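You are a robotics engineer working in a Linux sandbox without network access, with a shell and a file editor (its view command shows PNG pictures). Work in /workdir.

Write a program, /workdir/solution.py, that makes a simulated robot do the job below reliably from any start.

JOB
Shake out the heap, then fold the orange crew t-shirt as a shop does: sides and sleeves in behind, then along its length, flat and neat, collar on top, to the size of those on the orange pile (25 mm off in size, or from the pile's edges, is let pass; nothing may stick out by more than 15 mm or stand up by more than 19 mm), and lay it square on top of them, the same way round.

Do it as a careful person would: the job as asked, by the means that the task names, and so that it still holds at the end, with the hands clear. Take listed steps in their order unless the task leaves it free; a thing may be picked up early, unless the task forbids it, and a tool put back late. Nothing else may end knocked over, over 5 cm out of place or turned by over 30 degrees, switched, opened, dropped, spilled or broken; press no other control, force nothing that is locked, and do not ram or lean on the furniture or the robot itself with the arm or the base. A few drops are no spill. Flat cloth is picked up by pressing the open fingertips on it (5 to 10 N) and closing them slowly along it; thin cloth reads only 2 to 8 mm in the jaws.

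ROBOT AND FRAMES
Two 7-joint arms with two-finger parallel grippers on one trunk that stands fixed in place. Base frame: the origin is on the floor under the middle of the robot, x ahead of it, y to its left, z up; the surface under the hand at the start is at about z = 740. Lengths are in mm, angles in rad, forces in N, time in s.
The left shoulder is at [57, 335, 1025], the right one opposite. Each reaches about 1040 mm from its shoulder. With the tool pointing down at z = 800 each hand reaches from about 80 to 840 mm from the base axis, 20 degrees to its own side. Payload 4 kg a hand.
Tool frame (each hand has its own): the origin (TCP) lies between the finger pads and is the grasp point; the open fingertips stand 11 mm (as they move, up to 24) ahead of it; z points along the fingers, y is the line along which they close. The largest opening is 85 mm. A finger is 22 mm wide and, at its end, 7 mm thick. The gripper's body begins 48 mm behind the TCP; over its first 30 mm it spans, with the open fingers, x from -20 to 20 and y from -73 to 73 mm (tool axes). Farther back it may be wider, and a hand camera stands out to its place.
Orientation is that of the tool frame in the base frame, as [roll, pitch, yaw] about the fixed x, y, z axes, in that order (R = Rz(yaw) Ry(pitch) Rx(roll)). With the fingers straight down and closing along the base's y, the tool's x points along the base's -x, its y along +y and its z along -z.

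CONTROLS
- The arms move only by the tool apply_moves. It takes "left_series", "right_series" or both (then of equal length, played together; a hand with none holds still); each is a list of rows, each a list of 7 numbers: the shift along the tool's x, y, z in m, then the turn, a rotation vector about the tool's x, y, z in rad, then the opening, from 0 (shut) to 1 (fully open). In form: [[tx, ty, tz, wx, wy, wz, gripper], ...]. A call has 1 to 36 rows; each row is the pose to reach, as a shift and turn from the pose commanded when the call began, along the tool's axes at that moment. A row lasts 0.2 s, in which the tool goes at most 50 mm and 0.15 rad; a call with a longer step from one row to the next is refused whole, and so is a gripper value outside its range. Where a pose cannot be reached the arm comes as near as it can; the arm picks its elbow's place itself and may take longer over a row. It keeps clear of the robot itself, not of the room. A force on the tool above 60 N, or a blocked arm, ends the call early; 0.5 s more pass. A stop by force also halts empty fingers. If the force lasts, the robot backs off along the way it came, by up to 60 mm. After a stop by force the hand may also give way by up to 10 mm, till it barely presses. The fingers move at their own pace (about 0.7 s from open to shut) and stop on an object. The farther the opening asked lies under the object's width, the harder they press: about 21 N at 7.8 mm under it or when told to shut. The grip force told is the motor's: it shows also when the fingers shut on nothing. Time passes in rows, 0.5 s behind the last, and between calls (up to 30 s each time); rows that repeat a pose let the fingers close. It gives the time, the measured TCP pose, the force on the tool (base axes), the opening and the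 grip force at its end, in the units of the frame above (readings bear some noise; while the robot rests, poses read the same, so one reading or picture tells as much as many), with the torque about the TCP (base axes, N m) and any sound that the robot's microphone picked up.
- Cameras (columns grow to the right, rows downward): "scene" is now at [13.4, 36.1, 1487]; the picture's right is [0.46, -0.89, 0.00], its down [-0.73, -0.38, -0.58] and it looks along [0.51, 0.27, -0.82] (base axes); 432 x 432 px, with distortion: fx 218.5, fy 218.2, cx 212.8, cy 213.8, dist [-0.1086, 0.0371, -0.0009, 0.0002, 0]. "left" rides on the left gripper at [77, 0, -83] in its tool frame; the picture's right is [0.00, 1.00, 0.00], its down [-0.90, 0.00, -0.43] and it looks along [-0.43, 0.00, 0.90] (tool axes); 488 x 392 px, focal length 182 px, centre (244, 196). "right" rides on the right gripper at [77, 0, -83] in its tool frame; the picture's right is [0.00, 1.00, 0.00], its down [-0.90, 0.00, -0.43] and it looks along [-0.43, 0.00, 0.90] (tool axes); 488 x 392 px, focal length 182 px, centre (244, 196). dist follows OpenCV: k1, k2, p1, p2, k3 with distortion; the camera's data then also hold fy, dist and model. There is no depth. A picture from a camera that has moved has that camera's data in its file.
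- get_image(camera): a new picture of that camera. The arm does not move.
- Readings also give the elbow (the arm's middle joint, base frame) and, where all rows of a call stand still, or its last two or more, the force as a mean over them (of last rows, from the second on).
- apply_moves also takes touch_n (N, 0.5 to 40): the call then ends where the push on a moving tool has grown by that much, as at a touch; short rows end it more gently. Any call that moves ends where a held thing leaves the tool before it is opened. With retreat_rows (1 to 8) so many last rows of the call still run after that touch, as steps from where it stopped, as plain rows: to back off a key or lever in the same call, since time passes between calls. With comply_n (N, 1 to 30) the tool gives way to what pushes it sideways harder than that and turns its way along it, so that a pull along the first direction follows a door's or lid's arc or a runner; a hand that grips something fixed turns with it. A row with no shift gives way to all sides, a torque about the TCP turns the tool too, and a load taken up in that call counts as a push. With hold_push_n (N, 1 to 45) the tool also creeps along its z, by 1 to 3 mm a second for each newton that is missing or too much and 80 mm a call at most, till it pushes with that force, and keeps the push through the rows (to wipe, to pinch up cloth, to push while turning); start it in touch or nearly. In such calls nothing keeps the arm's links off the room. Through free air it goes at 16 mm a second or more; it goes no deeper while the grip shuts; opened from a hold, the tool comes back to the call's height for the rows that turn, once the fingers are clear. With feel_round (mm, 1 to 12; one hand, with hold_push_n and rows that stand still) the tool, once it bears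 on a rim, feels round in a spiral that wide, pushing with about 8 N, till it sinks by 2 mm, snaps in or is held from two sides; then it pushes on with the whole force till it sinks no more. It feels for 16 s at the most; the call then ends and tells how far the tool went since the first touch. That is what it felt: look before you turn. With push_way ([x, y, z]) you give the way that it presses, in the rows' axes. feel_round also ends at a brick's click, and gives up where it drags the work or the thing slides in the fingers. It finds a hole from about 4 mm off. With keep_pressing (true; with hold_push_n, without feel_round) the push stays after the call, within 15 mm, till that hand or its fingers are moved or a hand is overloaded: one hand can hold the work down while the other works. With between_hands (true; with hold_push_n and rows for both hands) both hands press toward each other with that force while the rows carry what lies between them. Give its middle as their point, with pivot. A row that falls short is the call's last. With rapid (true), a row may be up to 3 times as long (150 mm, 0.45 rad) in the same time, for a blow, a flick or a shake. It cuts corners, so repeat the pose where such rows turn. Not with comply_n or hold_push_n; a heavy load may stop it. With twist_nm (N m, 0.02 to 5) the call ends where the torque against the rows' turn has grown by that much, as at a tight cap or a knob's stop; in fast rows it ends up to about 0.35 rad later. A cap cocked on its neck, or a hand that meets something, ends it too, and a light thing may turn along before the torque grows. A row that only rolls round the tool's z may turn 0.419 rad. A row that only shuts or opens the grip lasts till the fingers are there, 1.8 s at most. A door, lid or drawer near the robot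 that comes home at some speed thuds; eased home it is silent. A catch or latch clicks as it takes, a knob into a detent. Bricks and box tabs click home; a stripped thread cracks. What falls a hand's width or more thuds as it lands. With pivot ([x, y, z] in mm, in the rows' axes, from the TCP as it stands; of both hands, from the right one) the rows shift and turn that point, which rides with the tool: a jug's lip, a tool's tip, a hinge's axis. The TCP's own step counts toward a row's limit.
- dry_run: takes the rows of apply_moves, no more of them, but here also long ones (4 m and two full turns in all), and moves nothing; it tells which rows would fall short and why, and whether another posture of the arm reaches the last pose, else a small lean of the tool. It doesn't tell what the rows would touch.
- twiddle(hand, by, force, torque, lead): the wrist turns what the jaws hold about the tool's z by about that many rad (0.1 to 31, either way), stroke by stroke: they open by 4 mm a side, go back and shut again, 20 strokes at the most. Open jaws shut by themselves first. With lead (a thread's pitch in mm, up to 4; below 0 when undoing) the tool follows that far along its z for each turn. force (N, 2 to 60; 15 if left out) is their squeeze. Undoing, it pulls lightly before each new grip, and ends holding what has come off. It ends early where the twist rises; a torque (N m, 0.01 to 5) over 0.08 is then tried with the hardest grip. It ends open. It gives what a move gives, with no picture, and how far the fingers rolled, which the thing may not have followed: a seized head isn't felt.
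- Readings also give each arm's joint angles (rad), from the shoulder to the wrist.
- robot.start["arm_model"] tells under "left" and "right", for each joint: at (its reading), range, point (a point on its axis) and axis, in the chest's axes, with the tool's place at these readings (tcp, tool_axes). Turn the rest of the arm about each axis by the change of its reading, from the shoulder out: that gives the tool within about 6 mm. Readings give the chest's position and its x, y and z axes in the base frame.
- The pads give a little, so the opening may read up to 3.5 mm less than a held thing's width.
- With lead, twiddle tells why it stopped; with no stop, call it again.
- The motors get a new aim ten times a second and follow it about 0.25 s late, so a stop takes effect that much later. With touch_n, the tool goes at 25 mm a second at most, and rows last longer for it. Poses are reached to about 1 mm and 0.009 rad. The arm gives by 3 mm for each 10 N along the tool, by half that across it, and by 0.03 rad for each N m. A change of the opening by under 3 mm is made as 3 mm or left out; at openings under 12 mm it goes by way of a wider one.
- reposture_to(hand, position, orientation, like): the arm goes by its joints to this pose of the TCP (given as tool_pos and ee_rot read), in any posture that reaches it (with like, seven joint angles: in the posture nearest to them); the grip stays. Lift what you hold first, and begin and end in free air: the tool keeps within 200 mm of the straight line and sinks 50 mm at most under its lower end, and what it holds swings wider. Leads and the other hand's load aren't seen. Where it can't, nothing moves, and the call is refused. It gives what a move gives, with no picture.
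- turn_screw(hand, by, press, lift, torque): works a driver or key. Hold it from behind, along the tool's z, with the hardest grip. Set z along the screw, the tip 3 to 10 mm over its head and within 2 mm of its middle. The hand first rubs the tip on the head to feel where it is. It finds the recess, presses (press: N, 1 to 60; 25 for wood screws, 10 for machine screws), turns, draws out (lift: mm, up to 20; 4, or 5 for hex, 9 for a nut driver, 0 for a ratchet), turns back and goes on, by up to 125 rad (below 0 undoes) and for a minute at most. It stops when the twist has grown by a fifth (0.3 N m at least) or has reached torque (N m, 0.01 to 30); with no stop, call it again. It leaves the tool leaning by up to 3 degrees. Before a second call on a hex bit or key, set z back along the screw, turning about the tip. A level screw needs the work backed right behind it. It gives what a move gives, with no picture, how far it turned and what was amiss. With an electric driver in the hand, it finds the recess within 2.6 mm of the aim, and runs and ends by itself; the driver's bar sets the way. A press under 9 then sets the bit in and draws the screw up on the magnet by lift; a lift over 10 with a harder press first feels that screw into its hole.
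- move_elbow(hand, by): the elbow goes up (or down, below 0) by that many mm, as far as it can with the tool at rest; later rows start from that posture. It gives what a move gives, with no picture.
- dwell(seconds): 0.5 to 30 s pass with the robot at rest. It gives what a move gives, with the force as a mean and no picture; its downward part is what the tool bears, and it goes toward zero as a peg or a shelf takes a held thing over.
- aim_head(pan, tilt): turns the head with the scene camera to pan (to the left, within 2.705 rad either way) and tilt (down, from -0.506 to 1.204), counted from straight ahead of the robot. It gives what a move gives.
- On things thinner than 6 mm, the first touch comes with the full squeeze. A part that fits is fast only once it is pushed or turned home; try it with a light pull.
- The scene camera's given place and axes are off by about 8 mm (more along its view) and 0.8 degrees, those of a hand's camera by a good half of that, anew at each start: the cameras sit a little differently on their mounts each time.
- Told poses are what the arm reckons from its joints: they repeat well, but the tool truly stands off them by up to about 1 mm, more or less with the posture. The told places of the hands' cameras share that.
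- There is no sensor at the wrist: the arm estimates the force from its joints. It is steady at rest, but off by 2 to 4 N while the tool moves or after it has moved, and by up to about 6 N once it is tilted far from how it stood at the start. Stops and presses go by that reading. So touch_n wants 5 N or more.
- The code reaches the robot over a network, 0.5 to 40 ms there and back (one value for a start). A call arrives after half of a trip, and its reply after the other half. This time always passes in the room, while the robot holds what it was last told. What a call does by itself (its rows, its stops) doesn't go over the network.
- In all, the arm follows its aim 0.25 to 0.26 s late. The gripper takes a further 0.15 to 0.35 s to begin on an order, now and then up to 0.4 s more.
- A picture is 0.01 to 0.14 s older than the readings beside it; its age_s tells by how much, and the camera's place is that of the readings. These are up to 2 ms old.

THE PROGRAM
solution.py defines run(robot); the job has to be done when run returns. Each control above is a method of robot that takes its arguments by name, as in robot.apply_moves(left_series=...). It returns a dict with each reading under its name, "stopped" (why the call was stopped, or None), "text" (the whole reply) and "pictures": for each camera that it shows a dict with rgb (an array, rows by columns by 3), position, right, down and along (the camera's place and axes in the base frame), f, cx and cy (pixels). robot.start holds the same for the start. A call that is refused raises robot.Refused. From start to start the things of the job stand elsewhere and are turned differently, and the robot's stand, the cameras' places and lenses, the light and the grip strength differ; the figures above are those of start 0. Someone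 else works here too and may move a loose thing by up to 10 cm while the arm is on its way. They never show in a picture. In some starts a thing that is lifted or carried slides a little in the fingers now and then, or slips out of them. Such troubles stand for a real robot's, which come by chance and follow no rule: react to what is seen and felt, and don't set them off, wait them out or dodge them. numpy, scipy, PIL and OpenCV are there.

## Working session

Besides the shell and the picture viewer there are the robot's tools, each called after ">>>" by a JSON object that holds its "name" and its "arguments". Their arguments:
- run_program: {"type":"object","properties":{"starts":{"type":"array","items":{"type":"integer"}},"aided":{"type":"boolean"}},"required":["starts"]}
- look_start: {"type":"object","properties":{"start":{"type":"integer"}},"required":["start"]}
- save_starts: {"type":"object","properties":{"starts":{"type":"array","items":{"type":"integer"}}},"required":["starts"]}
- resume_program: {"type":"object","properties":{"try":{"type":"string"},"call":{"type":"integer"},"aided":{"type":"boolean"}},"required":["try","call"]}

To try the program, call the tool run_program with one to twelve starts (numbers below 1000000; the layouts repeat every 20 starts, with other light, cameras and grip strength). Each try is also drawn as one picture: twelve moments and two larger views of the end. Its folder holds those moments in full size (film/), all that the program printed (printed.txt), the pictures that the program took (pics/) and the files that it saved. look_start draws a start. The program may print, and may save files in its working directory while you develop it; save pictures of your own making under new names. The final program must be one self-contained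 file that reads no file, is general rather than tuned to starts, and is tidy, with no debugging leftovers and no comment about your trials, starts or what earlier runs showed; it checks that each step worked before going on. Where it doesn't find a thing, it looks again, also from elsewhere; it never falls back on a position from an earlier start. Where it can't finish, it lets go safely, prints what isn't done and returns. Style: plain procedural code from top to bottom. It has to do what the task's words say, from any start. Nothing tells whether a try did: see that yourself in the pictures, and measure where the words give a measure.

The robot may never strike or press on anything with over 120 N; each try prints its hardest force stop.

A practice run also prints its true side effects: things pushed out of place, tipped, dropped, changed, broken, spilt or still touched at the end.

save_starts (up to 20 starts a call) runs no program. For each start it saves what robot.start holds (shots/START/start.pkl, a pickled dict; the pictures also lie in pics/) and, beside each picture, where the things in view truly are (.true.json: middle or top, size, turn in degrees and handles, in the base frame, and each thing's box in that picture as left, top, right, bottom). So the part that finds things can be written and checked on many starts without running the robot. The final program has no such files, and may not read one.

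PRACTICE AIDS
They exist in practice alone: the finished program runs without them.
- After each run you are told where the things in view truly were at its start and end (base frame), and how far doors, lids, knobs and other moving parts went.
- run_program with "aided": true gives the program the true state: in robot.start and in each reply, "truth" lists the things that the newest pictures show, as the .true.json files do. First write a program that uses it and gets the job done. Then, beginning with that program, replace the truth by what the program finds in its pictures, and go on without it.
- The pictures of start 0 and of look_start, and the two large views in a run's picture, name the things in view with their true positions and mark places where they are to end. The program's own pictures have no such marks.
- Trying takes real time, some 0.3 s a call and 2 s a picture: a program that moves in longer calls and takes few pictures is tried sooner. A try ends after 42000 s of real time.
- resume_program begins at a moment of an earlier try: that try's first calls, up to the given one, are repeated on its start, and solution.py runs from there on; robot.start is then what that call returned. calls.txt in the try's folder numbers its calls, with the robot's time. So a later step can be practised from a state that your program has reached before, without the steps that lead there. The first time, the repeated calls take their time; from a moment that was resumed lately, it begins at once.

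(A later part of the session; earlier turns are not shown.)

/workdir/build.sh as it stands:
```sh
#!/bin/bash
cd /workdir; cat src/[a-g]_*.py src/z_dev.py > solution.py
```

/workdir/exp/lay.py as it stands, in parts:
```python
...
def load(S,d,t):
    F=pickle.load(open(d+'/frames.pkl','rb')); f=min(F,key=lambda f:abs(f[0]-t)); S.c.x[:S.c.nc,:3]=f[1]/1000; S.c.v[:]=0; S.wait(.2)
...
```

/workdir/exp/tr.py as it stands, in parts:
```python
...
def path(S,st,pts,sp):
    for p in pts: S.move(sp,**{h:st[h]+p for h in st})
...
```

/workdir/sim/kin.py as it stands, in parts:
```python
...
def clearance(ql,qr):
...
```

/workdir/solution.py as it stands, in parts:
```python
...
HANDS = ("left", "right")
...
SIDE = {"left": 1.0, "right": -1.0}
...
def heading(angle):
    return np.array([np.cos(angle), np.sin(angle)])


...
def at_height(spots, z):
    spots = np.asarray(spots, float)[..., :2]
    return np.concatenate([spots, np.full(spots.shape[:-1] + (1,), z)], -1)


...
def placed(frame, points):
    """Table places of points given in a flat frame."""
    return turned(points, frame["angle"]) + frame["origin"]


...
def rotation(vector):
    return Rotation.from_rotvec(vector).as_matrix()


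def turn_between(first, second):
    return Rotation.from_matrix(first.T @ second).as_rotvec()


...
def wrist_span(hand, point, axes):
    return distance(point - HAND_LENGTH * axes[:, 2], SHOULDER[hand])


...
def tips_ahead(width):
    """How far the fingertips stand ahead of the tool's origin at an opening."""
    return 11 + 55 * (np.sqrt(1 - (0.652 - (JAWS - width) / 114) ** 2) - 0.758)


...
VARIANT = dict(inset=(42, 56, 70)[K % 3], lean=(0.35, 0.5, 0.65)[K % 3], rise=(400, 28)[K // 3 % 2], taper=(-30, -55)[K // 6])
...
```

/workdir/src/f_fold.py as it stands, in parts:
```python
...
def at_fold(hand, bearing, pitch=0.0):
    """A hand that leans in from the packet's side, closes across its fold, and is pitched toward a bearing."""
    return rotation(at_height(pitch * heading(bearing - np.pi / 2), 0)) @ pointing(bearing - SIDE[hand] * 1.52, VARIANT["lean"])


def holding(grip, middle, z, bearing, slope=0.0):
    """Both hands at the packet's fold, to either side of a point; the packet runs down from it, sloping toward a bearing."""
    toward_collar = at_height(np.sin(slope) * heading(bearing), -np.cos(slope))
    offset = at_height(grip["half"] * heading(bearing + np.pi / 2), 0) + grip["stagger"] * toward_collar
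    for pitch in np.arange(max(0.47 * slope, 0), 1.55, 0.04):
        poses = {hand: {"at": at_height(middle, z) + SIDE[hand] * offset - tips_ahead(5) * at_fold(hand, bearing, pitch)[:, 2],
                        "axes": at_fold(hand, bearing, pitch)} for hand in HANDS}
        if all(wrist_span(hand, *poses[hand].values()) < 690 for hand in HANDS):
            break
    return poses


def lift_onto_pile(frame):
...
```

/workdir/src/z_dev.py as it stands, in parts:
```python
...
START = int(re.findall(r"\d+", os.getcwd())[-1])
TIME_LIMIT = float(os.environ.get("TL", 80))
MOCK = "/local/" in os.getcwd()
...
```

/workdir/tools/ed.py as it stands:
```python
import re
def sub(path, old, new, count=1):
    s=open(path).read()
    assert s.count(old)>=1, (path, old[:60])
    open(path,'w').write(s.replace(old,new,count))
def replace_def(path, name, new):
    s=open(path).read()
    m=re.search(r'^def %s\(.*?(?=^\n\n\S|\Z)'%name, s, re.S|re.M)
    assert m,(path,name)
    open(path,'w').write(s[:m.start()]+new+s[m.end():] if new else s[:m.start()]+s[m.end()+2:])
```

```bash
cd /workdir; python3 - <<'EOF'
import sys
sys.path[:0]=['tools']
from ed import *
f='src/f_fold.py'
replace_def(f,'holding','''def holding(grip, middle, z, bearing, slope=0.0):
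    """Both hands at the packet's fold, to either side of a point; the packet runs down from it, sloping toward a bearing."""
    toward_collar = at_height(np.sin(slope) * heading(bearing), -np.cos(slope))
    offset = at_height(grip["half"] * heading(bearing + np.pi / 2), 0) + grip["stagger"] * toward_collar
    choices = []
    for pitch in np.arange(0, 1.55, 0.04):
        axes = {hand: at_fold(hand, bearing, pitch) for hand in HANDS}
        poses = {hand: {"at": at_height(middle, z) + SIDE[hand] * offset - tips_ahead(5) * axes[hand][:, 2], "axes": axes[hand]} for hand in HANDS}
        strain = sum(max(abs(wrist_span(hand, *poses[hand].values()) - 510) - 180, 0) for hand in HANDS)
        choices.append((strain + 20 * abs(pitch - 0.47 * slope), poses))
    return min(choices, key=lambda choice: choice[0])[1]
''')
EOF
./build.sh; python3 - <<'EOF'
import re,glob,numpy as np,os
os.chdir('/tmp/w1')
import sys; sys.path.insert(0,'/workdir')
import solution as S
for inset,lean in ((42,.35),(70,.65)):
    S.VARIANT.update(inset=inset,lean=lean)
    for x,y,a in ((758,-199,-.17),(665,-302,.25),(514,-250,0),(547,-178,-.24),(530,-320,0.2)):
        pile=dict(origin=np.array([x,y],float),angle=a); g=dict(half=130-inset,stagger=0); L=340
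        r=[]
        for al,h,sl in ((L/2+18,L+25,0),(-L/2+143,135,.9),(-L/2+23,22,1.5)):
            p=S.holding(g,S.placed(pile,[al,0]),779+h,a,sl)
            r.append([round(S.wrist_span(k,*p[k].values())) for k in S.HANDS]+[np.round(p['left']['axes'][:,2],2).tolist()])
        print(inset,x,y,r)
EOF
cd /workdir; ls sim; sed -n 1,80p sim/kin.py; grep -n "pile" sim/mock.py | head -20; for d in runs/01[2-4]_*; do grep -m1 " pile " $d/log.txt | sed "s|^|$d |"; done | awk '{s=substr($1,length($1)-2)%20; print s, $4,$5}' | sort -n | uniq -w2
```

```text
42 758 -199 [[699, 559, [0.87, -0.5, -0.03]], [671, 532, [0.35, -0.41, -0.84]], [488, 333, [0.51, -0.43, -0.74]]]
42 665 -302 [[690, 629, [0.94, -0.11, -0.32]], [647, 564, [0.49, -0.23, -0.84]], [570, 400, [0.7, -0.18, -0.69]]]
42 514 -250 [[687, 583, [0.6, -0.34, -0.72]], [510, 357, [0.42, -0.34, -0.84]], [497, 338, [0.02, -0.34, -0.94]]]
42 547 -178 [[685, 535, [0.56, -0.49, -0.67]], [510, 341, [0.29, -0.42, -0.86]], [488, 307, [-0.06, -0.34, -0.94]]]
42 530 -320 [[686, 599, [0.76, -0.19, -0.61]], [585, 446, [0.48, -0.25, -0.84]], [537, 333, [0.51, -0.25, -0.83]]]
70 758 -199 [[728, 602, [0.68, -0.73, -0.01]], [660, 533, [0.26, -0.66, -0.71]], [475, 339, [0.44, -0.69, -0.58]]]
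70 665 -302 [[658, 687, [0.88, -0.4, -0.26]], [592, 601, [0.51, -0.49, -0.71]], [517, 466, [0.68, -0.45, -0.58]]]
70 514 -250 [[691, 636, [0.42, -0.6, -0.68]], [463, 376, [0.37, -0.6, -0.71]], [428, 332, [0.09, -0.6, -0.79]]]
70 547 -178 [[689, 542, [0.39, -0.72, -0.58]], [501, 336, [0.16, -0.66, -0.73]], [459, 285, [-0.11, -0.59, -0.8]]]
70 530 -320 [[683, 688, [0.59, -0.5, -0.64]], [524, 482, [0.48, -0.52, -0.71]], [475, 369, [0.66, -0.48, -0.58]]]
cloth.py
gen.py
heaps
jit.py
kern.py
kin.py
mock.py
pins.py
import numpy as np, pickle
from scipy.spatial.transform import Rotation as Rot
M=pickle.load(open('/workdir/shots/0/start.pkl','rb'))['arm_model']; CH=np.array([0,0,1024.8])
A={h:{k:np.array(M[h][k],float) for k in M[h]} for h in M}
def rv(a,t):
    K=np.array([[0,-a[2],a[1]],[a[2],0,-a[0]],[-a[1],a[0],0]]); return np.eye(3)+np.sin(t)*K+(1-np.cos(t))*K@K
for h in A:
    A[h]['axis']/=np.linalg.norm(A[h]['axis'],axis=1)[:,None]; A[h]['R']=Rot.from_matrix(A[h]['tool_axes'].T).as_matrix()
def fk(h,q):
    m=A[h]; R=np.eye(3); t=CH.copy(); P=[]; X=[]
    for i in range(7):
        P.append(R@m['point'][i]+t); X.append(R@m['axis'][i]); r=rv(m['axis'][i],q[i]-m['at'][i]); t=t+R@(m['point'][i]-r@m['point'][i]); R=R@r
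    return R@m['tcp']+t,R@m['R'],np.array(P),np.array(X)
def ik(h,q,p,R,it=12):
    q=q.copy(); lo,hi=A[h]['range'].T
    for k in range(it):
        tp,tR,P,X=fk(h,q); e=np.r_[(p-tp)/300,Rot.from_matrix(R@tR.T).as_rotvec()]
        if np.abs(e).max()<3e-4 and k: break
        J=np.vstack([np.cross(X,tp-P).T/300,X.T]); w=np.ones(7)
        u=(q-(lo+hi)/2)/((hi-lo)/2); g=-0.02*u**7*(k==0); g[3]=0
        for _ in range(3):
            Jw=J*w; Ji=Jw.T@np.linalg.inv(Jw@Jw.T+1e-3*np.eye(6)); dq=w*(Ji@e+g-Ji@(Jw@g))
            bad=((q+dq>hi)|(q+dq<lo))&(w>0)&((q>hi-1e-6)|(q<lo+1e-6))
            if not bad.any(): break
            w[bad]=0
        q=np.clip(q+dq*min(1,0.3/(np.abs(dq).max()+1e-9)),lo,hi)
    return q
def caps(h,q):
    p,R,P,X=fk(h,q); z=R[:,2]; c=p+R@[65,0,-110.]
    return [(P[1],P[3],50.),(P[3],P[5],45.),(P[5],p-150*z,45.),(p-150*z,p-90*z,40.),(c-30*R[:,1],c+30*R[:,1],24.),(p-60*z-45*R[:,1],p-60*z+45*R[:,1],20.),(p-50*z,p+10*z,14.)]
def segd(a,b,c,d):
    t=np.linspace(0,1,15)[:,None]; P=a+t*(b-a); u=d-c; s=np.clip((P-c)@u/(u@u),0,1)[:,None]
    return np.linalg.norm(P-c-s*u,axis=1).min()
def clearance(ql,qr):
    L,R=caps('left',ql),caps('right',qr); o={}
    o['arms']=min(segd(a,b,c,d)-r-s for a,b,r in L for c,d,s in R)
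    o['mast']=min(segd(a,b,np.array([-40,0,850.]),np.array([-20,0,1500.]))-r-60 for a,b,r in L+R)
    o['table']=min([min(a[2],b[2])-r-740 for K in (L,R) for a,b,r in K[1:6]])
    o['wall']=min([1045-max(a[0],b[0])-r for a,b,r in L+R])
    o['self']=min(segd(K[0][0],K[0][1],a,b)-r-50 for K in (L,R) for a,b,r in K[2:])
    return o
31:        piles=[(588,-189,-91),(668,-250,-77),(656,-302,-75),(614,-313,-90),(578,-208,-86),(616,-203,-93),(514,-189,-105),(574,-299,-86),(650,-230,-82),(619,-314,-88),(545,-185,-103),(640,-280,-90),(746,-200,-100),(677,-324,-83),(570,-188,-100),(530,-201,-91),(555,-248,-102),(576,-252,-78),(549,-217,-83),(630,-250,-88)]
32:        x,y,a=piles[seed%20]; a=np.radians(a+90); s.pile=(np.array([x,y]),a); c.box[8:12]=[x/1000,y/1000,np.cos(a),np.sin(a)]
67:        c=s.c; z=740.; d=P[:2]-s.pile[0]; a=s.pile[1]
178:        a=s.pile[1]; f=np.array([np.cos(a),np.sin(a)]); r=np.array([f[1],-f[0]]); g=c.geo; L=g['neck'][1]
181:            draw(np.c_[s.pile[0]+U[:,:1]*r*.95+((U[:,1:]-L+186+sh)*.925-9)*f,np.full(8,z)],T,v4(np.c_[U[T.ravel()],np.full(21,1 if z==779 else .6)]),0)
202:            X=s.c.x[:s.c.nc,:3]*1000; k=X[s.c.keys].round().tolist(); r['truth']=[dict(name='orange crew t-shirt',centre=X.mean(0).round().tolist(),top_z=round(X[:,2].max()),own_corners=k[:4],neck=k[4]),dict(name='folded crew t-shirt',centre=[*s.pile[0],769],yaw=np.degrees(s.pile[1])-90,size=[286,372,20])]
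214:        try: exec(compile(open(prog).read(),prog,'exec'),g); g[entry](r)
0 {origin=[588,-185] angle=-0.02
1 {origin=[666,-250] angle=0.20
2 {origin=[647,-301] angle=0.27
3 {origin=[609,-314] angle=-0.01
4 {origin=[579,-208] angle=0.07
5 {origin=[619,-200] angle=-0.07
6 {origin=[510,-188] angle=-0.25
7 {origin=[571,-298] angle=0.05
8 {origin=[678,-194] angle=0.18
9 {origin=[615,-316] angle=0.04
10 {origin=[542,-171] angle=-0.24
11 {origin=[621,-312] angle=-0.02
12 {origin=[734,-200] angle=-0.18
13 {origin=[675,-321] angle=0.11
14 {origin=[568,-182] angle=-0.18
15 {origin=[535,-197] angle=-0.03
16 {origin=[555,-240] angle=-0.23
17 {origin=[567,-252] angle=0.19
18 {origin=[550,-216] angle=0.11
19 {origin=[598,-217] angle=0.08
```

```bash
cd /tmp/w1; python3 - <<'EOF'
import numpy as np,sys
sys.path[:0]=['/workdir','/workdir/sim']
import solution as S, kin
print(kin.A['right']['range'])
for inset,lean in ((42,.35),(56,.5),(70,.65)):
    S.VARIANT.update(inset=inset,lean=lean)
    for x,y,a in ((510,-188,-.25),(542,-171,-.24),(535,-197,-.03),(734,-200,-.18),(675,-321,.11),(647,-301,.27)):
        pile=dict(origin=np.array([x,y],float),angle=a); g=dict(half=130-inset,stagger=0); L=340
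        q={'left':np.array([-1.1,0.5,-1.5,1.5,0.1,1.3,1.1]),'right':np.array([0.0,0.5,-1.0,1.1,0.2,1.2,0.8])}
        seq=[S.holding(g,np.array([470,150.]),1145,0.05)]+[S.holding(g,S.placed(pile,[al,0]),779+h,a,sl) for al,h,sl in ((L/2+18,L+25,0),(L/2-102,L-115,.4),(-L/2+143,135,.9),(-L/2+23,22,1.5),(-L/2-25,26,1.5),(-L/2-25,122,1.5))]
        worst={}; err=0
        for p0,p1 in zip(seq,seq[1:]):
            for t in np.linspace(0,1,12):
                for h in S.HANDS:
                    at=p0[h]['at']*(1-t)+t*p1[h]['at']; R=p0[h]['axes']@S.rotation(t*S.turn_between(p0[h]['axes'],p1[h]['axes']))
                    q[h]=kin.ik(h,q[h],at,R,30); tp,tR,_,_=kin.fk(h,q[h]); err=max(err,np.linalg.norm(tp-at),150*np.linalg.norm(S.turn_between(tR,R)))
                for k,v in kin.clearance(q['left'],q['right']).items(): worst[k]=min(worst.get(k,999),round(v))
        print(inset,x,y,'err %.0f'%err,worst,np.round(q['left'],1),np.round(q['right'],1))
EOF
```

```text
[[-3.05433  3.05433]
 [-2.19911  2.19911]
 [-3.05433  3.05433]
 [ 0.03491  2.53073]
 [-3.05433  3.05433]
 [-2.04204  2.04204]
 [-3.05433  3.05433]]
42 510 -188 err 4 {'arms': 93, 'mast': 234, 'table': 120, 'wall': 319, 'self': 82} [ 0.   0.7 -1.1  1.8  0.5  0.8  0.5] [-1.1  0.9 -1.9  2.4  0.8  0.9  0. ]
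42 542 -171 err 0 {'arms': 93, 'mast': 234, 'table': 120, 'wall': 291, 'self': 99} [-0.   0.7 -1.1  1.8  0.5  0.8  0.5] [-1.1  0.3 -1.3  2.3 -0.1  0.6  1.2]
42 535 -197 err 0 {'arms': 95, 'mast': 234, 'table': 120, 'wall': 311, 'self': 125} [ 0.2  0.7 -1.   1.8  0.6  0.7  0.1] [-1.2  0.4 -1.2  2.2  0.   0.8  1.5]
42 734 -200 err 0 {'arms': 94, 'mast': 213, 'table': 83, 'wall': 108, 'self': 147} [ 0.1  0.7 -0.8  1.7  1.1  0.5  0.3] [-0.8  0.5 -1.1  2.2  1.2  0.2  0.2]
42 675 -321 err 0 {'arms': 95, 'mast': 148, 'table': 70, 'wall': 172, 'self': 153} [ 1.   0.8 -0.4  1.5  1.4  0.8 -0.7] [-1.6  0.9 -1.4  2.2  0.5  0.3  1.9]
42 647 -301 err 0 {'arms': 92, 'mast': 126, 'table': 70, 'wall': 190, 'self': 175} [ 1.1  0.9 -0.5  1.4  1.4  1.1 -0.7] [-1.6  1.  -1.4  2.   0.4  0.6  2.1]
56 510 -188 err 12 {'arms': 110, 'mast': 233, 'table': 115, 'wall': 317, 'self': 82} [-0.1  0.7 -1.1  1.9  0.4  0.6  0.6] [-1.3  0.9 -1.9  2.4  0.8  0.7  0.2]
56 542 -171 err 0 {'arms': 110, 'mast': 234, 'table': 115, 'wall': 289, 'self': 87} [-0.1  0.7 -1.1  1.9  0.4  0.6  0.7] [-1.2  0.4 -1.4  2.4 -0.1  0.5  1.2]
56 535 -197 err 0 {'arms': 111, 'mast': 233, 'table': 115, 'wall': 305, 'self': 125} [ 0.1  0.6 -1.   1.9  0.5  0.5  0.2] [-1.3  0.5 -1.3  2.2 -0.   0.7  1.5]
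56 734 -200 err 0 {'arms': 110, 'mast': 234, 'table': 79, 'wall': 110, 'self': 151} [ 0.   0.8 -0.9  1.8  1.1  0.3  0.3] [-0.9  0.6 -1.   2.2  0.6  0.1  0.9]
56 675 -321 err 0 {'arms': 111, 'mast': 72, 'table': 66, 'wall': 172, 'self': 172} [ 1.3  0.7  0.2  1.6  1.5  0.4 -0.9] [-1.6  1.1 -1.4  2.1  0.4  0.5  2. ]
56 647 -301 err 0 {'arms': 111, 'mast': 84, 'table': 66, 'wall': 192, 'self': 191} [ 1.2  0.8 -0.2  1.5  1.4  0.7 -0.9] [-1.6  1.2 -1.4  1.9  0.4  0.7  2.2]
70 510 -188 err 16 {'arms': 108, 'mast': 233, 'table': 108, 'wall': 311, 'self': 82} [-0.1  0.8 -1.1  2.   0.3  0.4  0.8] [-1.4  0.9 -1.7  2.5  0.7  0.5  0.4]
70 542 -171 err 3 {'arms': 108, 'mast': 234, 'table': 108, 'wall': 286, 'self': 82} [-0.2  0.8 -1.1  1.9  0.3  0.5  0.8] [-1.2  0.7 -1.5  2.4  0.3  0.4  0.9]
70 535 -197 err 0 {'arms': 109, 'mast': 233, 'table': 108, 'wall': 295, 'self': 126} [ 0.1  0.6 -1.   2.   0.4  0.2  0.4] [-1.3  0.7 -1.3  2.3  0.   0.7  1.6]
70 734 -200 err 0 {'arms': 108, 'mast': 234, 'table': 70, 'wall': 111, 'self': 151} [-0.1  0.8 -0.9  1.8  0.8  0.1  0.7] [-1.   0.7 -1.1  2.2  0.3  0.   1.3]
70 675 -321 err 0 {'arms': 109, 'mast': -13, 'table': 60, 'wall': 172, 'self': 188} [ 1.5  0.8  0.7  1.7  0.3 -0.2  0.1] [-1.6  1.2 -1.4  2.   0.4  0.6  2.1]
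70 647 -301 err 0 {'arms': 108, 'mast': -87, 'table': 60, 'wall': 195, 'self': 204} [ 1.8  0.9  0.8  1.7  0.6  0.  -0.5] [-1.6  1.3 -1.4  1.9  0.4  0.9  2.2]
```

```bash
cd /workdir; python3 - <<'EOF'
import json,glob
for s in range(20):
    seen={}
    for f in glob.glob('shots/%d/pics/*.true.json'%s)+glob.glob('shots/%d/*.true.json'%s):
        t=json.load(open(f)); t=t['things'] if isinstance(t,dict) else t
        for th in t:
            if 'shirt' not in th['name']: seen[th['name']]=(th.get('centre') or th.get('top'),th.get('size'))
    print(s,seen)
EOF
ls runs/014_start162/film | head -20
```

```text
0 {}
1 {}
2 {}
3 {}
4 {}
5 {}
6 {}
7 {}
8 {}
9 {}
10 {}
11 {}
12 {}
13 {}
14 {}
15 {}
16 {}
17 {}
18 {}
19 {}
00_0s.png
01_19s.png
02_36s.png
03_43s.png
04_61s.png
05_67s.png
06_81s.png
07_92s.png
08_102s.png
09_112s.png
10_130s.png
11_157s.png
```

```bash
cd /workdir; python3 - <<'EOF'
import cv2,numpy as np,glob
ims=[]
for s in (2,3,7,9,11,13):
    f=sorted(glob.glob('shots/%d/pics/*scene.png'%s))[0]
    im=cv2.imread(f); ims.append(cv2.resize(im[60:400,180:432],None,fx=2,fy=2))
cv2.imwrite('view/cl.png',np.vstack([np.hstack(ims[:3]),np.hstack(ims[3:])]))
EOF
```

```text
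(no output)
```

View /workdir/view/cl.png

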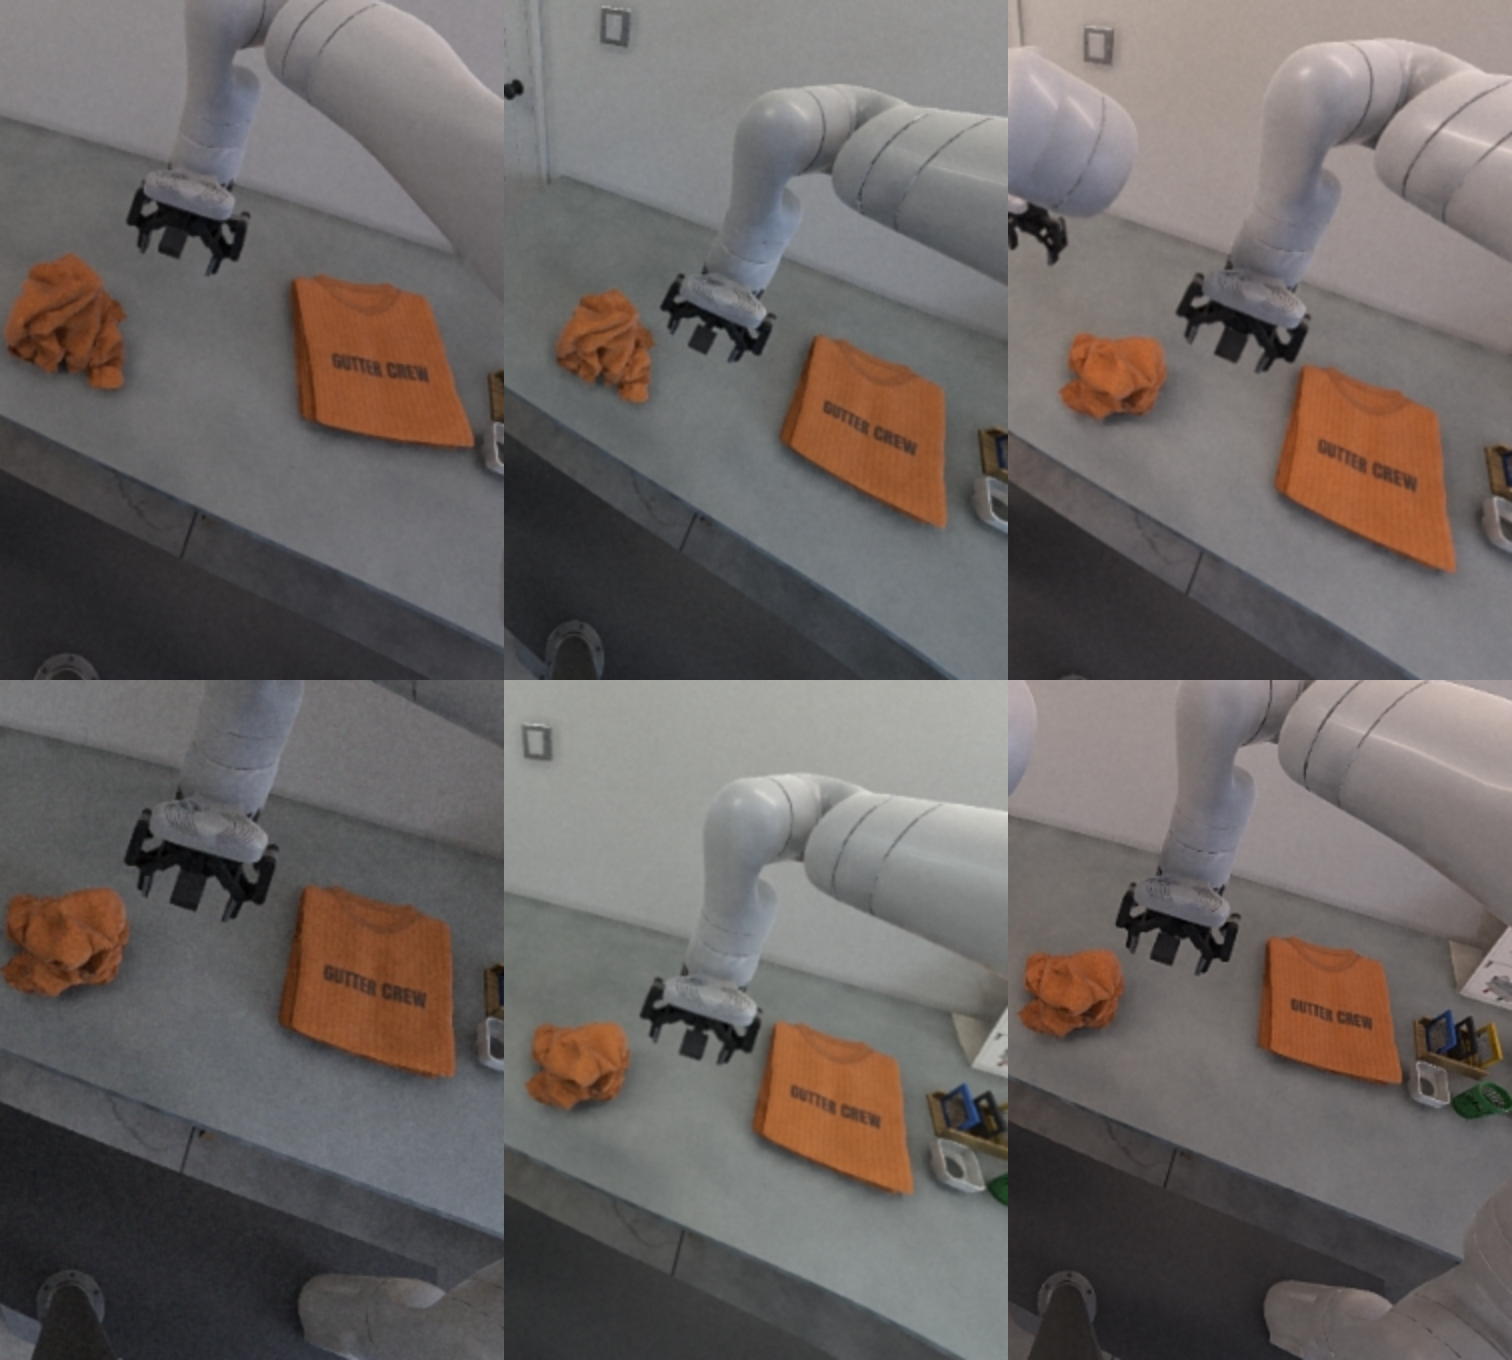

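```bash
cd /workdir; sed -i 's/os.environ.get("TL", 80)/os.environ.get("TL", 50)/' src/z_dev.py; ./build.sh; TL=40 timeout 500 python3 sim/mock.py solution.py 1 aided=1 2>&1 | tail -5; grep -v "^[0-9.]*   \." local/m_1/log.txt | grep -v " pic " | cut -c1-150 | tail -22; mkdir -p old/b015; cp src/*.py old/b015
```

```text
39.9 head [-0.18,-0.14,-0.46,-0.48,0.79,-0.80] 175 0.55
39.9 FIT {score=656 origin=[911,243] angle=1.58 ink=0.00 face=None area=191 neck=0.57 sh=[0.69,0.80] sl=[0.11,0.60] side=[0.00,0.01] hem=[0.00,0.00]}
39.9 faint 0.73 2.76
39.9 faint 0.46 2.30
39.9 flap 234 509
39.9 pinch {left=[416,468]} 25 0
46.3 pinch {left=[422,462]} 25 1
51.8 pinch {left=[428,457]} 25 2
59.7 follow [0.00,0.00,0.00] 0.00 32 153
59.7 sleeve -223 523 [-223,511]
59.7 follow [0.00,0.00,0.00] 0.00 32 153
62.0 follow [0.00,0.00,0.00] 0.00 40 153
62.0 short {left=46 right=0.00} -7.34 [34,47,64,nan,nan,70,62,nan,nan,nan,nan,nan,nan,nan,nan]
63.7 follow [0.00,0.00,0.00] 0.00 56 153
63.7 short {left=19 right=0.00} -9 [-5.14,15,34,44,43,38,28,nan,nan,nan,nan,nan,nan,nan,nan]
65.4 follow [0.00,0.00,0.00] 0.00 63 153
65.4 short {left=9 right=-44} -16 [-19,0.72,20,27,23,17,6.91,8,nan,nan,nan,nan,nan,nan,nan]
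68.3 follow [0.00,0.00,0.00] 0.00 65 153
68.3 short {left=5.10 right=30} -16 [-29,-8,18,19,22,27,25,23,40,nan,nan,nan,nan,nan,nan]
72.3 FIT {score=656 origin=[957,285] angle=1.42 ink=0.00 face=None area=94 neck=0.00 sh=[0.00,0.00] sl=[0.03,0.00] side=[0.58,0.00] hem=[0.01,0.00]}
72.3 side {right=[-113,353] left=[-6.12,-10]} [-33,-66,-105,-125,-127,-123,-120,-117,-137,-162,-175,-173,-148,-148,-148] -171
72.3 SETBACK a side does not lie out for folding
```

>>> {"name": "run_program", "arguments": {"starts": [172,173,174,175,176,177,178,179,180,181,182,183], "aided": true}}

```text
start 172: the program ran to its end; ended at 167 s after 101 calls; force stops 0; side effects: none; picture: runs/015_start172/film.png
truly, at the start (base frame, mm): orange crew t-shirt middle [463.0, 208.0, 784.0], its own corners (two of the hem, then the upper outer ends) [[557.0, 215.0, 743.0], [453.0, 189.0, 742.0], [544.0, 333.0, 752.0], [532.0, 148.0, 741.0]], the middle of its top edge [354.0, 239.0, 744.0], 12% lying open
truly, at the end (base frame, mm): orange crew t-shirt middle [721.0, -185.0, 792.0], its own corners (two of the hem, then the upper outer ends) [[856.0, -129.0, 790.0], [793.0, -303.0, 794.0], [778.0, -133.0, 793.0], [790.0, -254.0, 789.0]], the middle of its top edge [914.0, -214.0, 781.0], 30% lying open; folded crew t-shirt middle [746.0, -200.0, 769.0], turned -100.0 degrees; folded crew t-shirt middle [762.0, -199.0, 749.0], turned -102.0 degrees

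start 173: the program ran to its end; ended at 175 s after 105 calls; force stops 0; side effects: none; picture: runs/015_start173/film.png
truly, at the start (base frame, mm): orange crew t-shirt middle [463.0, 208.0, 784.0], its own corners (two of the hem, then the upper outer ends) [[557.0, 215.0, 743.0], [453.0, 189.0, 742.0], [544.0, 333.0, 752.0], [532.0, 148.0, 741.0]], the middle of its top edge [354.0, 239.0, 744.0], 12% lying open
truly, at the end (base frame, mm): orange crew t-shirt middle [655.0, -323.0, 793.0], its own corners (two of the hem, then the upper outer ends) [[799.0, -218.0, 788.0], [832.0, -414.0, 796.0], [717.0, -360.0, 789.0], [713.0, -295.0, 788.0]], the middle of its top edge [836.0, -314.0, 783.0], 28% lying open; folded crew t-shirt middle [677.0, -324.0, 769.0], turned -83.0 degrees; folded crew t-shirt middle [692.0, -311.0, 749.0], turned -86.0 degrees; downspout adapter middle [540.0, -535.0, 761.0], turned -90.0 degrees; fine screen middle [665.0, -558.0, 784.0], turned -90.0 degrees

start 174: the program ran to its end; ended at 147 s after 95 calls; force stops 0; side effects: none; picture: runs/015_start174/film.png
truly, at the start (base frame, mm): orange crew t-shirt middle [463.0, 207.0, 784.0], its own corners (two of the hem, then the upper outer ends) [[557.0, 215.0, 743.0], [453.0, 189.0, 742.0], [544.0, 333.0, 752.0], [532.0, 148.0, 741.0]], the middle of its top edge [354.0, 239.0, 744.0], 12% lying open; folded crew t-shirt middle [570.0, -188.0, 769.0], turned -100.0 degrees
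truly, at the end (base frame, mm): orange crew t-shirt middle [537.0, -167.0, 792.0], its own corners (two of the hem, then the upper outer ends) [[670.0, -76.0, 781.0], [679.0, -362.0, 771.0], [576.0, -142.0, 791.0], [618.0, -195.0, 784.0]], the middle of its top edge [710.0, -171.0, 781.0], 30% lying open; folded crew t-shirt middle [570.0, -188.0, 769.0], turned -100.0 degrees; folded crew t-shirt middle [586.0, -187.0, 749.0], turned -102.0 degrees

start 175: the simulator could not run this start; take another

start 176: the program ran to its end; ended at 166 s after 101 calls; force stops 0; side effects: none; picture: runs/015_start176/film.png
truly, at the start (base frame, mm): orange crew t-shirt middle [447.0, 253.0, 784.0], its own corners (two of the hem, then the upper outer ends) [[353.0, 245.0, 743.0], [457.0, 271.0, 742.0], [366.0, 128.0, 752.0], [378.0, 312.0, 741.0]], the middle of its top edge [556.0, 221.0, 744.0], 12% lying open
truly, at the end (base frame, mm): orange crew t-shirt middle [551.0, -241.0, 792.0], its own corners (two of the hem, then the upper outer ends) [[712.0, -185.0, 781.0], [658.0, -363.0, 785.0], [623.0, -227.0, 795.0], [630.0, -321.0, 795.0]], the middle of its top edge [730.0, -260.0, 781.0], 29% lying open; folded crew t-shirt middle [555.0, -248.0, 769.0], turned -102.0 degrees; folded crew t-shirt middle [570.0, -244.0, 749.0], turned -105.0 degrees

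start 177: the program ran to its end; ended at 101 s after 66 calls; force stops 0; side effects: none; picture: runs/015_start177/film.png
truly, at the start (base frame, mm): orange crew t-shirt middle [446.0, 253.0, 784.0], its own corners (two of the hem, then the upper outer ends) [[353.0, 245.0, 743.0], [457.0, 271.0, 742.0], [366.0, 128.0, 752.0], [378.0, 312.0, 741.0]], the middle of its top edge [556.0, 221.0, 744.0], 12% lying open; folded crew t-shirt middle [576.0, -252.0, 769.0], turned -78.0 degrees; folded crew t-shirt middle [589.0, -239.0, 749.0], turned -80.0 degrees
truly, at the end (base frame, mm): orange crew t-shirt middle [569.0, 206.0, 749.0], its own corners (two of the hem, then the upper outer ends) [[898.0, 265.0, 769.0], [904.0, 278.0, 754.0], [368.0, 167.0, 751.0], [432.0, 110.0, 784.0]], the middle of its top edge [286.0, 147.0, 742.0], 48% lying open

start 178: the program ran to its end; ended at 162 s after 102 calls; force stops 0; side effects: none; picture: runs/015_start178/film.png
truly, at the start (base frame, mm): orange crew t-shirt middle [447.0, 253.0, 784.0], its own corners (two of the hem, then the upper outer ends) [[353.0, 245.0, 743.0], [457.0, 271.0, 742.0], [366.0, 128.0, 752.0], [378.0, 312.0, 741.0]], the middle of its top edge [556.0, 221.0, 744.0], 12% lying open; folded crew t-shirt middle [549.0, -217.0, 769.0], turned -83.0 degrees; folded crew t-shirt middle [563.0, -205.0, 749.0], turned -86.0 degrees
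truly, at the end (base frame, mm): orange crew t-shirt middle [523.0, -211.0, 794.0], its own corners (two of the hem, then the upper outer ends) [[641.0, -152.0, 786.0], [585.0, -282.0, 795.0], [616.0, -200.0, 795.0], [631.0, -257.0, 780.0]], the middle of its top edge [716.0, -165.0, 781.0], 29% lying open; folded crew t-shirt middle [548.0, -217.0, 769.0], turned -83.0 degrees; folded crew t-shirt middle [563.0, -205.0, 749.0], turned -86.0 degrees

start 179: the program ran to its end; ended at 174 s after 110 calls; force stops 0; side effects: none; picture: runs/015_start179/film.png
truly, at the start (base frame, mm): orange crew t-shirt middle [446.0, 253.0, 784.0], its own corners (two of the hem, then the upper outer ends) [[353.0, 245.0, 743.0], [457.0, 271.0, 742.0], [366.0, 128.0, 752.0], [378.0, 312.0, 741.0]], the middle of its top edge [556.0, 221.0, 744.0], 12% lying open; folded crew t-shirt middle [599.0, -222.0, 769.0], turned -85.0 degrees; folded crew t-shirt middle [614.0, -212.0, 749.0], turned -88.0 degrees
truly, at the end (base frame, mm): orange crew t-shirt middle [590.0, -219.0, 792.0], its own corners (two of the hem, then the upper outer ends) [[741.0, -199.0, 789.0], [737.0, -270.0, 788.0], [662.0, -189.0, 799.0], [658.0, -256.0, 785.0]], the middle of its top edge [750.0, -146.0, 798.0], 27% lying open; folded crew t-shirt middle [599.0, -222.0, 769.0], turned -85.0 degrees; folded crew t-shirt middle [614.0, -212.0, 749.0], turned -88.0 degrees

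start 180: the program ran to its end; ended at 162 s after 99 calls; force stops 0; side effects: none; picture: runs/015_start180/film.png
truly, at the start (base frame, mm): orange crew t-shirt middle [447.0, 253.0, 784.0], its own corners (two of the hem, then the upper outer ends) [[353.0, 245.0, 743.0], [457.0, 271.0, 742.0], [366.0, 128.0, 752.0], [378.0, 312.0, 741.0]], the middle of its top edge [556.0, 221.0, 744.0], 12% lying open; folded crew t-shirt middle [588.0, -189.0, 769.0], turned -91.0 degrees
truly, at the end (base frame, mm): orange crew t-shirt middle [547.0, -176.0, 792.0], its own corners (two of the hem, then the upper outer ends) [[695.0, -110.0, 781.0], [683.0, -329.0, 794.0], [600.0, -158.0, 802.0], [644.0, -203.0, 785.0]], the middle of its top edge [724.0, -140.0, 781.0], 30% lying open; folded crew t-shirt middle [588.0, -189.0, 769.0], turned -91.0 degrees; folded crew t-shirt middle [605.0, -187.0, 749.0], turned -94.0 degrees

start 181: the program ran to its end; ended at 77 s after 44 calls; force stops 0; side effects: shirt is still touched; picture: runs/015_start181/film.png
truly, at the start (base frame, mm): orange crew t-shirt middle [447.0, 253.0, 784.0], its own corners (two of the hem, then the upper outer ends) [[353.0, 245.0, 743.0], [457.0, 271.0, 742.0], [366.0, 128.0, 752.0], [378.0, 312.0, 741.0]], the middle of its top edge [556.0, 221.0, 744.0], 12% lying open
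truly, at the end (base frame, mm): orange crew t-shirt middle [443.0, 272.0, 752.0], its own corners (two of the hem, then the upper outer ends) [[758.0, 560.0, 751.0], [343.0, 540.0, 753.0], [284.0, 15.0, 795.0], [300.0, 384.0, 741.0]], the middle of its top edge [354.0, 19.0, 765.0], 45% lying open; folded crew t-shirt middle [668.0, -250.0, 769.0], turned -77.0 degrees; folded crew t-shirt middle [681.0, -238.0, 749.0], turned -80.0 degrees
out of time

start 182: the program ran to its end; ended at 185 s after 109 calls; force stops 0; side effects: none; picture: runs/015_start182/film.png
truly, at the start (base frame, mm): orange crew t-shirt middle [447.0, 253.0, 784.0], its own corners (two of the hem, then the upper outer ends) [[353.0, 245.0, 743.0], [457.0, 271.0, 742.0], [366.0, 128.0, 752.0], [378.0, 312.0, 741.0]], the middle of its top edge [556.0, 221.0, 744.0], 12% lying open
truly, at the end (base frame, mm): orange crew t-shirt middle [629.0, -292.0, 793.0], its own corners (two of the hem, then the upper outer ends) [[704.0, -131.0, 744.0], [792.0, -364.0, 784.0], [705.0, -255.0, 798.0], [713.0, -312.0, 786.0]], the middle of its top edge [808.0, -228.0, 781.0], 32% lying open; folded crew t-shirt middle [656.0, -302.0, 769.0], turned -75.0 degrees; folded crew t-shirt middle [667.0, -292.0, 749.0], turned -77.0 degrees; downspout adapter middle [540.0, -535.0, 761.0], turned -90.0 degrees; fine screen middle [665.0, -558.0, 784.0], turned -90.0 degrees

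start 183: the program ran to its end; ended at 170 s after 105 calls; force stops 0; side effects: none; picture: runs/015_start183/film.png
truly, at the start (base frame, mm): orange crew t-shirt middle [447.0, 253.0, 784.0], its own corners (two of the hem, then the upper outer ends) [[353.0, 245.0, 743.0], [457.0, 271.0, 742.0], [366.0, 128.0, 752.0], [378.0, 312.0, 741.0]], the middle of its top edge [556.0, 221.0, 744.0], 12% lying open
truly, at the end (base frame, mm): orange crew t-shirt middle [596.0, -308.0, 791.0], its own corners (two of the hem, then the upper outer ends) [[748.0, -240.0, 793.0], [707.0, -453.0, 790.0], [687.0, -358.0, 797.0], [681.0, -368.0, 784.0]], the middle of its top edge [767.0, -237.0, 787.0], 29% lying open; folded crew t-shirt middle [614.0, -313.0, 769.0], turned -90.0 degrees; folded crew t-shirt middle [631.0, -310.0, 749.0], turned -92.0 degrees; downspout adapter middle [540.0, -535.0, 761.0], turned -90.0 degrees; fine screen middle [665.0, -558.0, 784.0], turned -90.0 degrees
```

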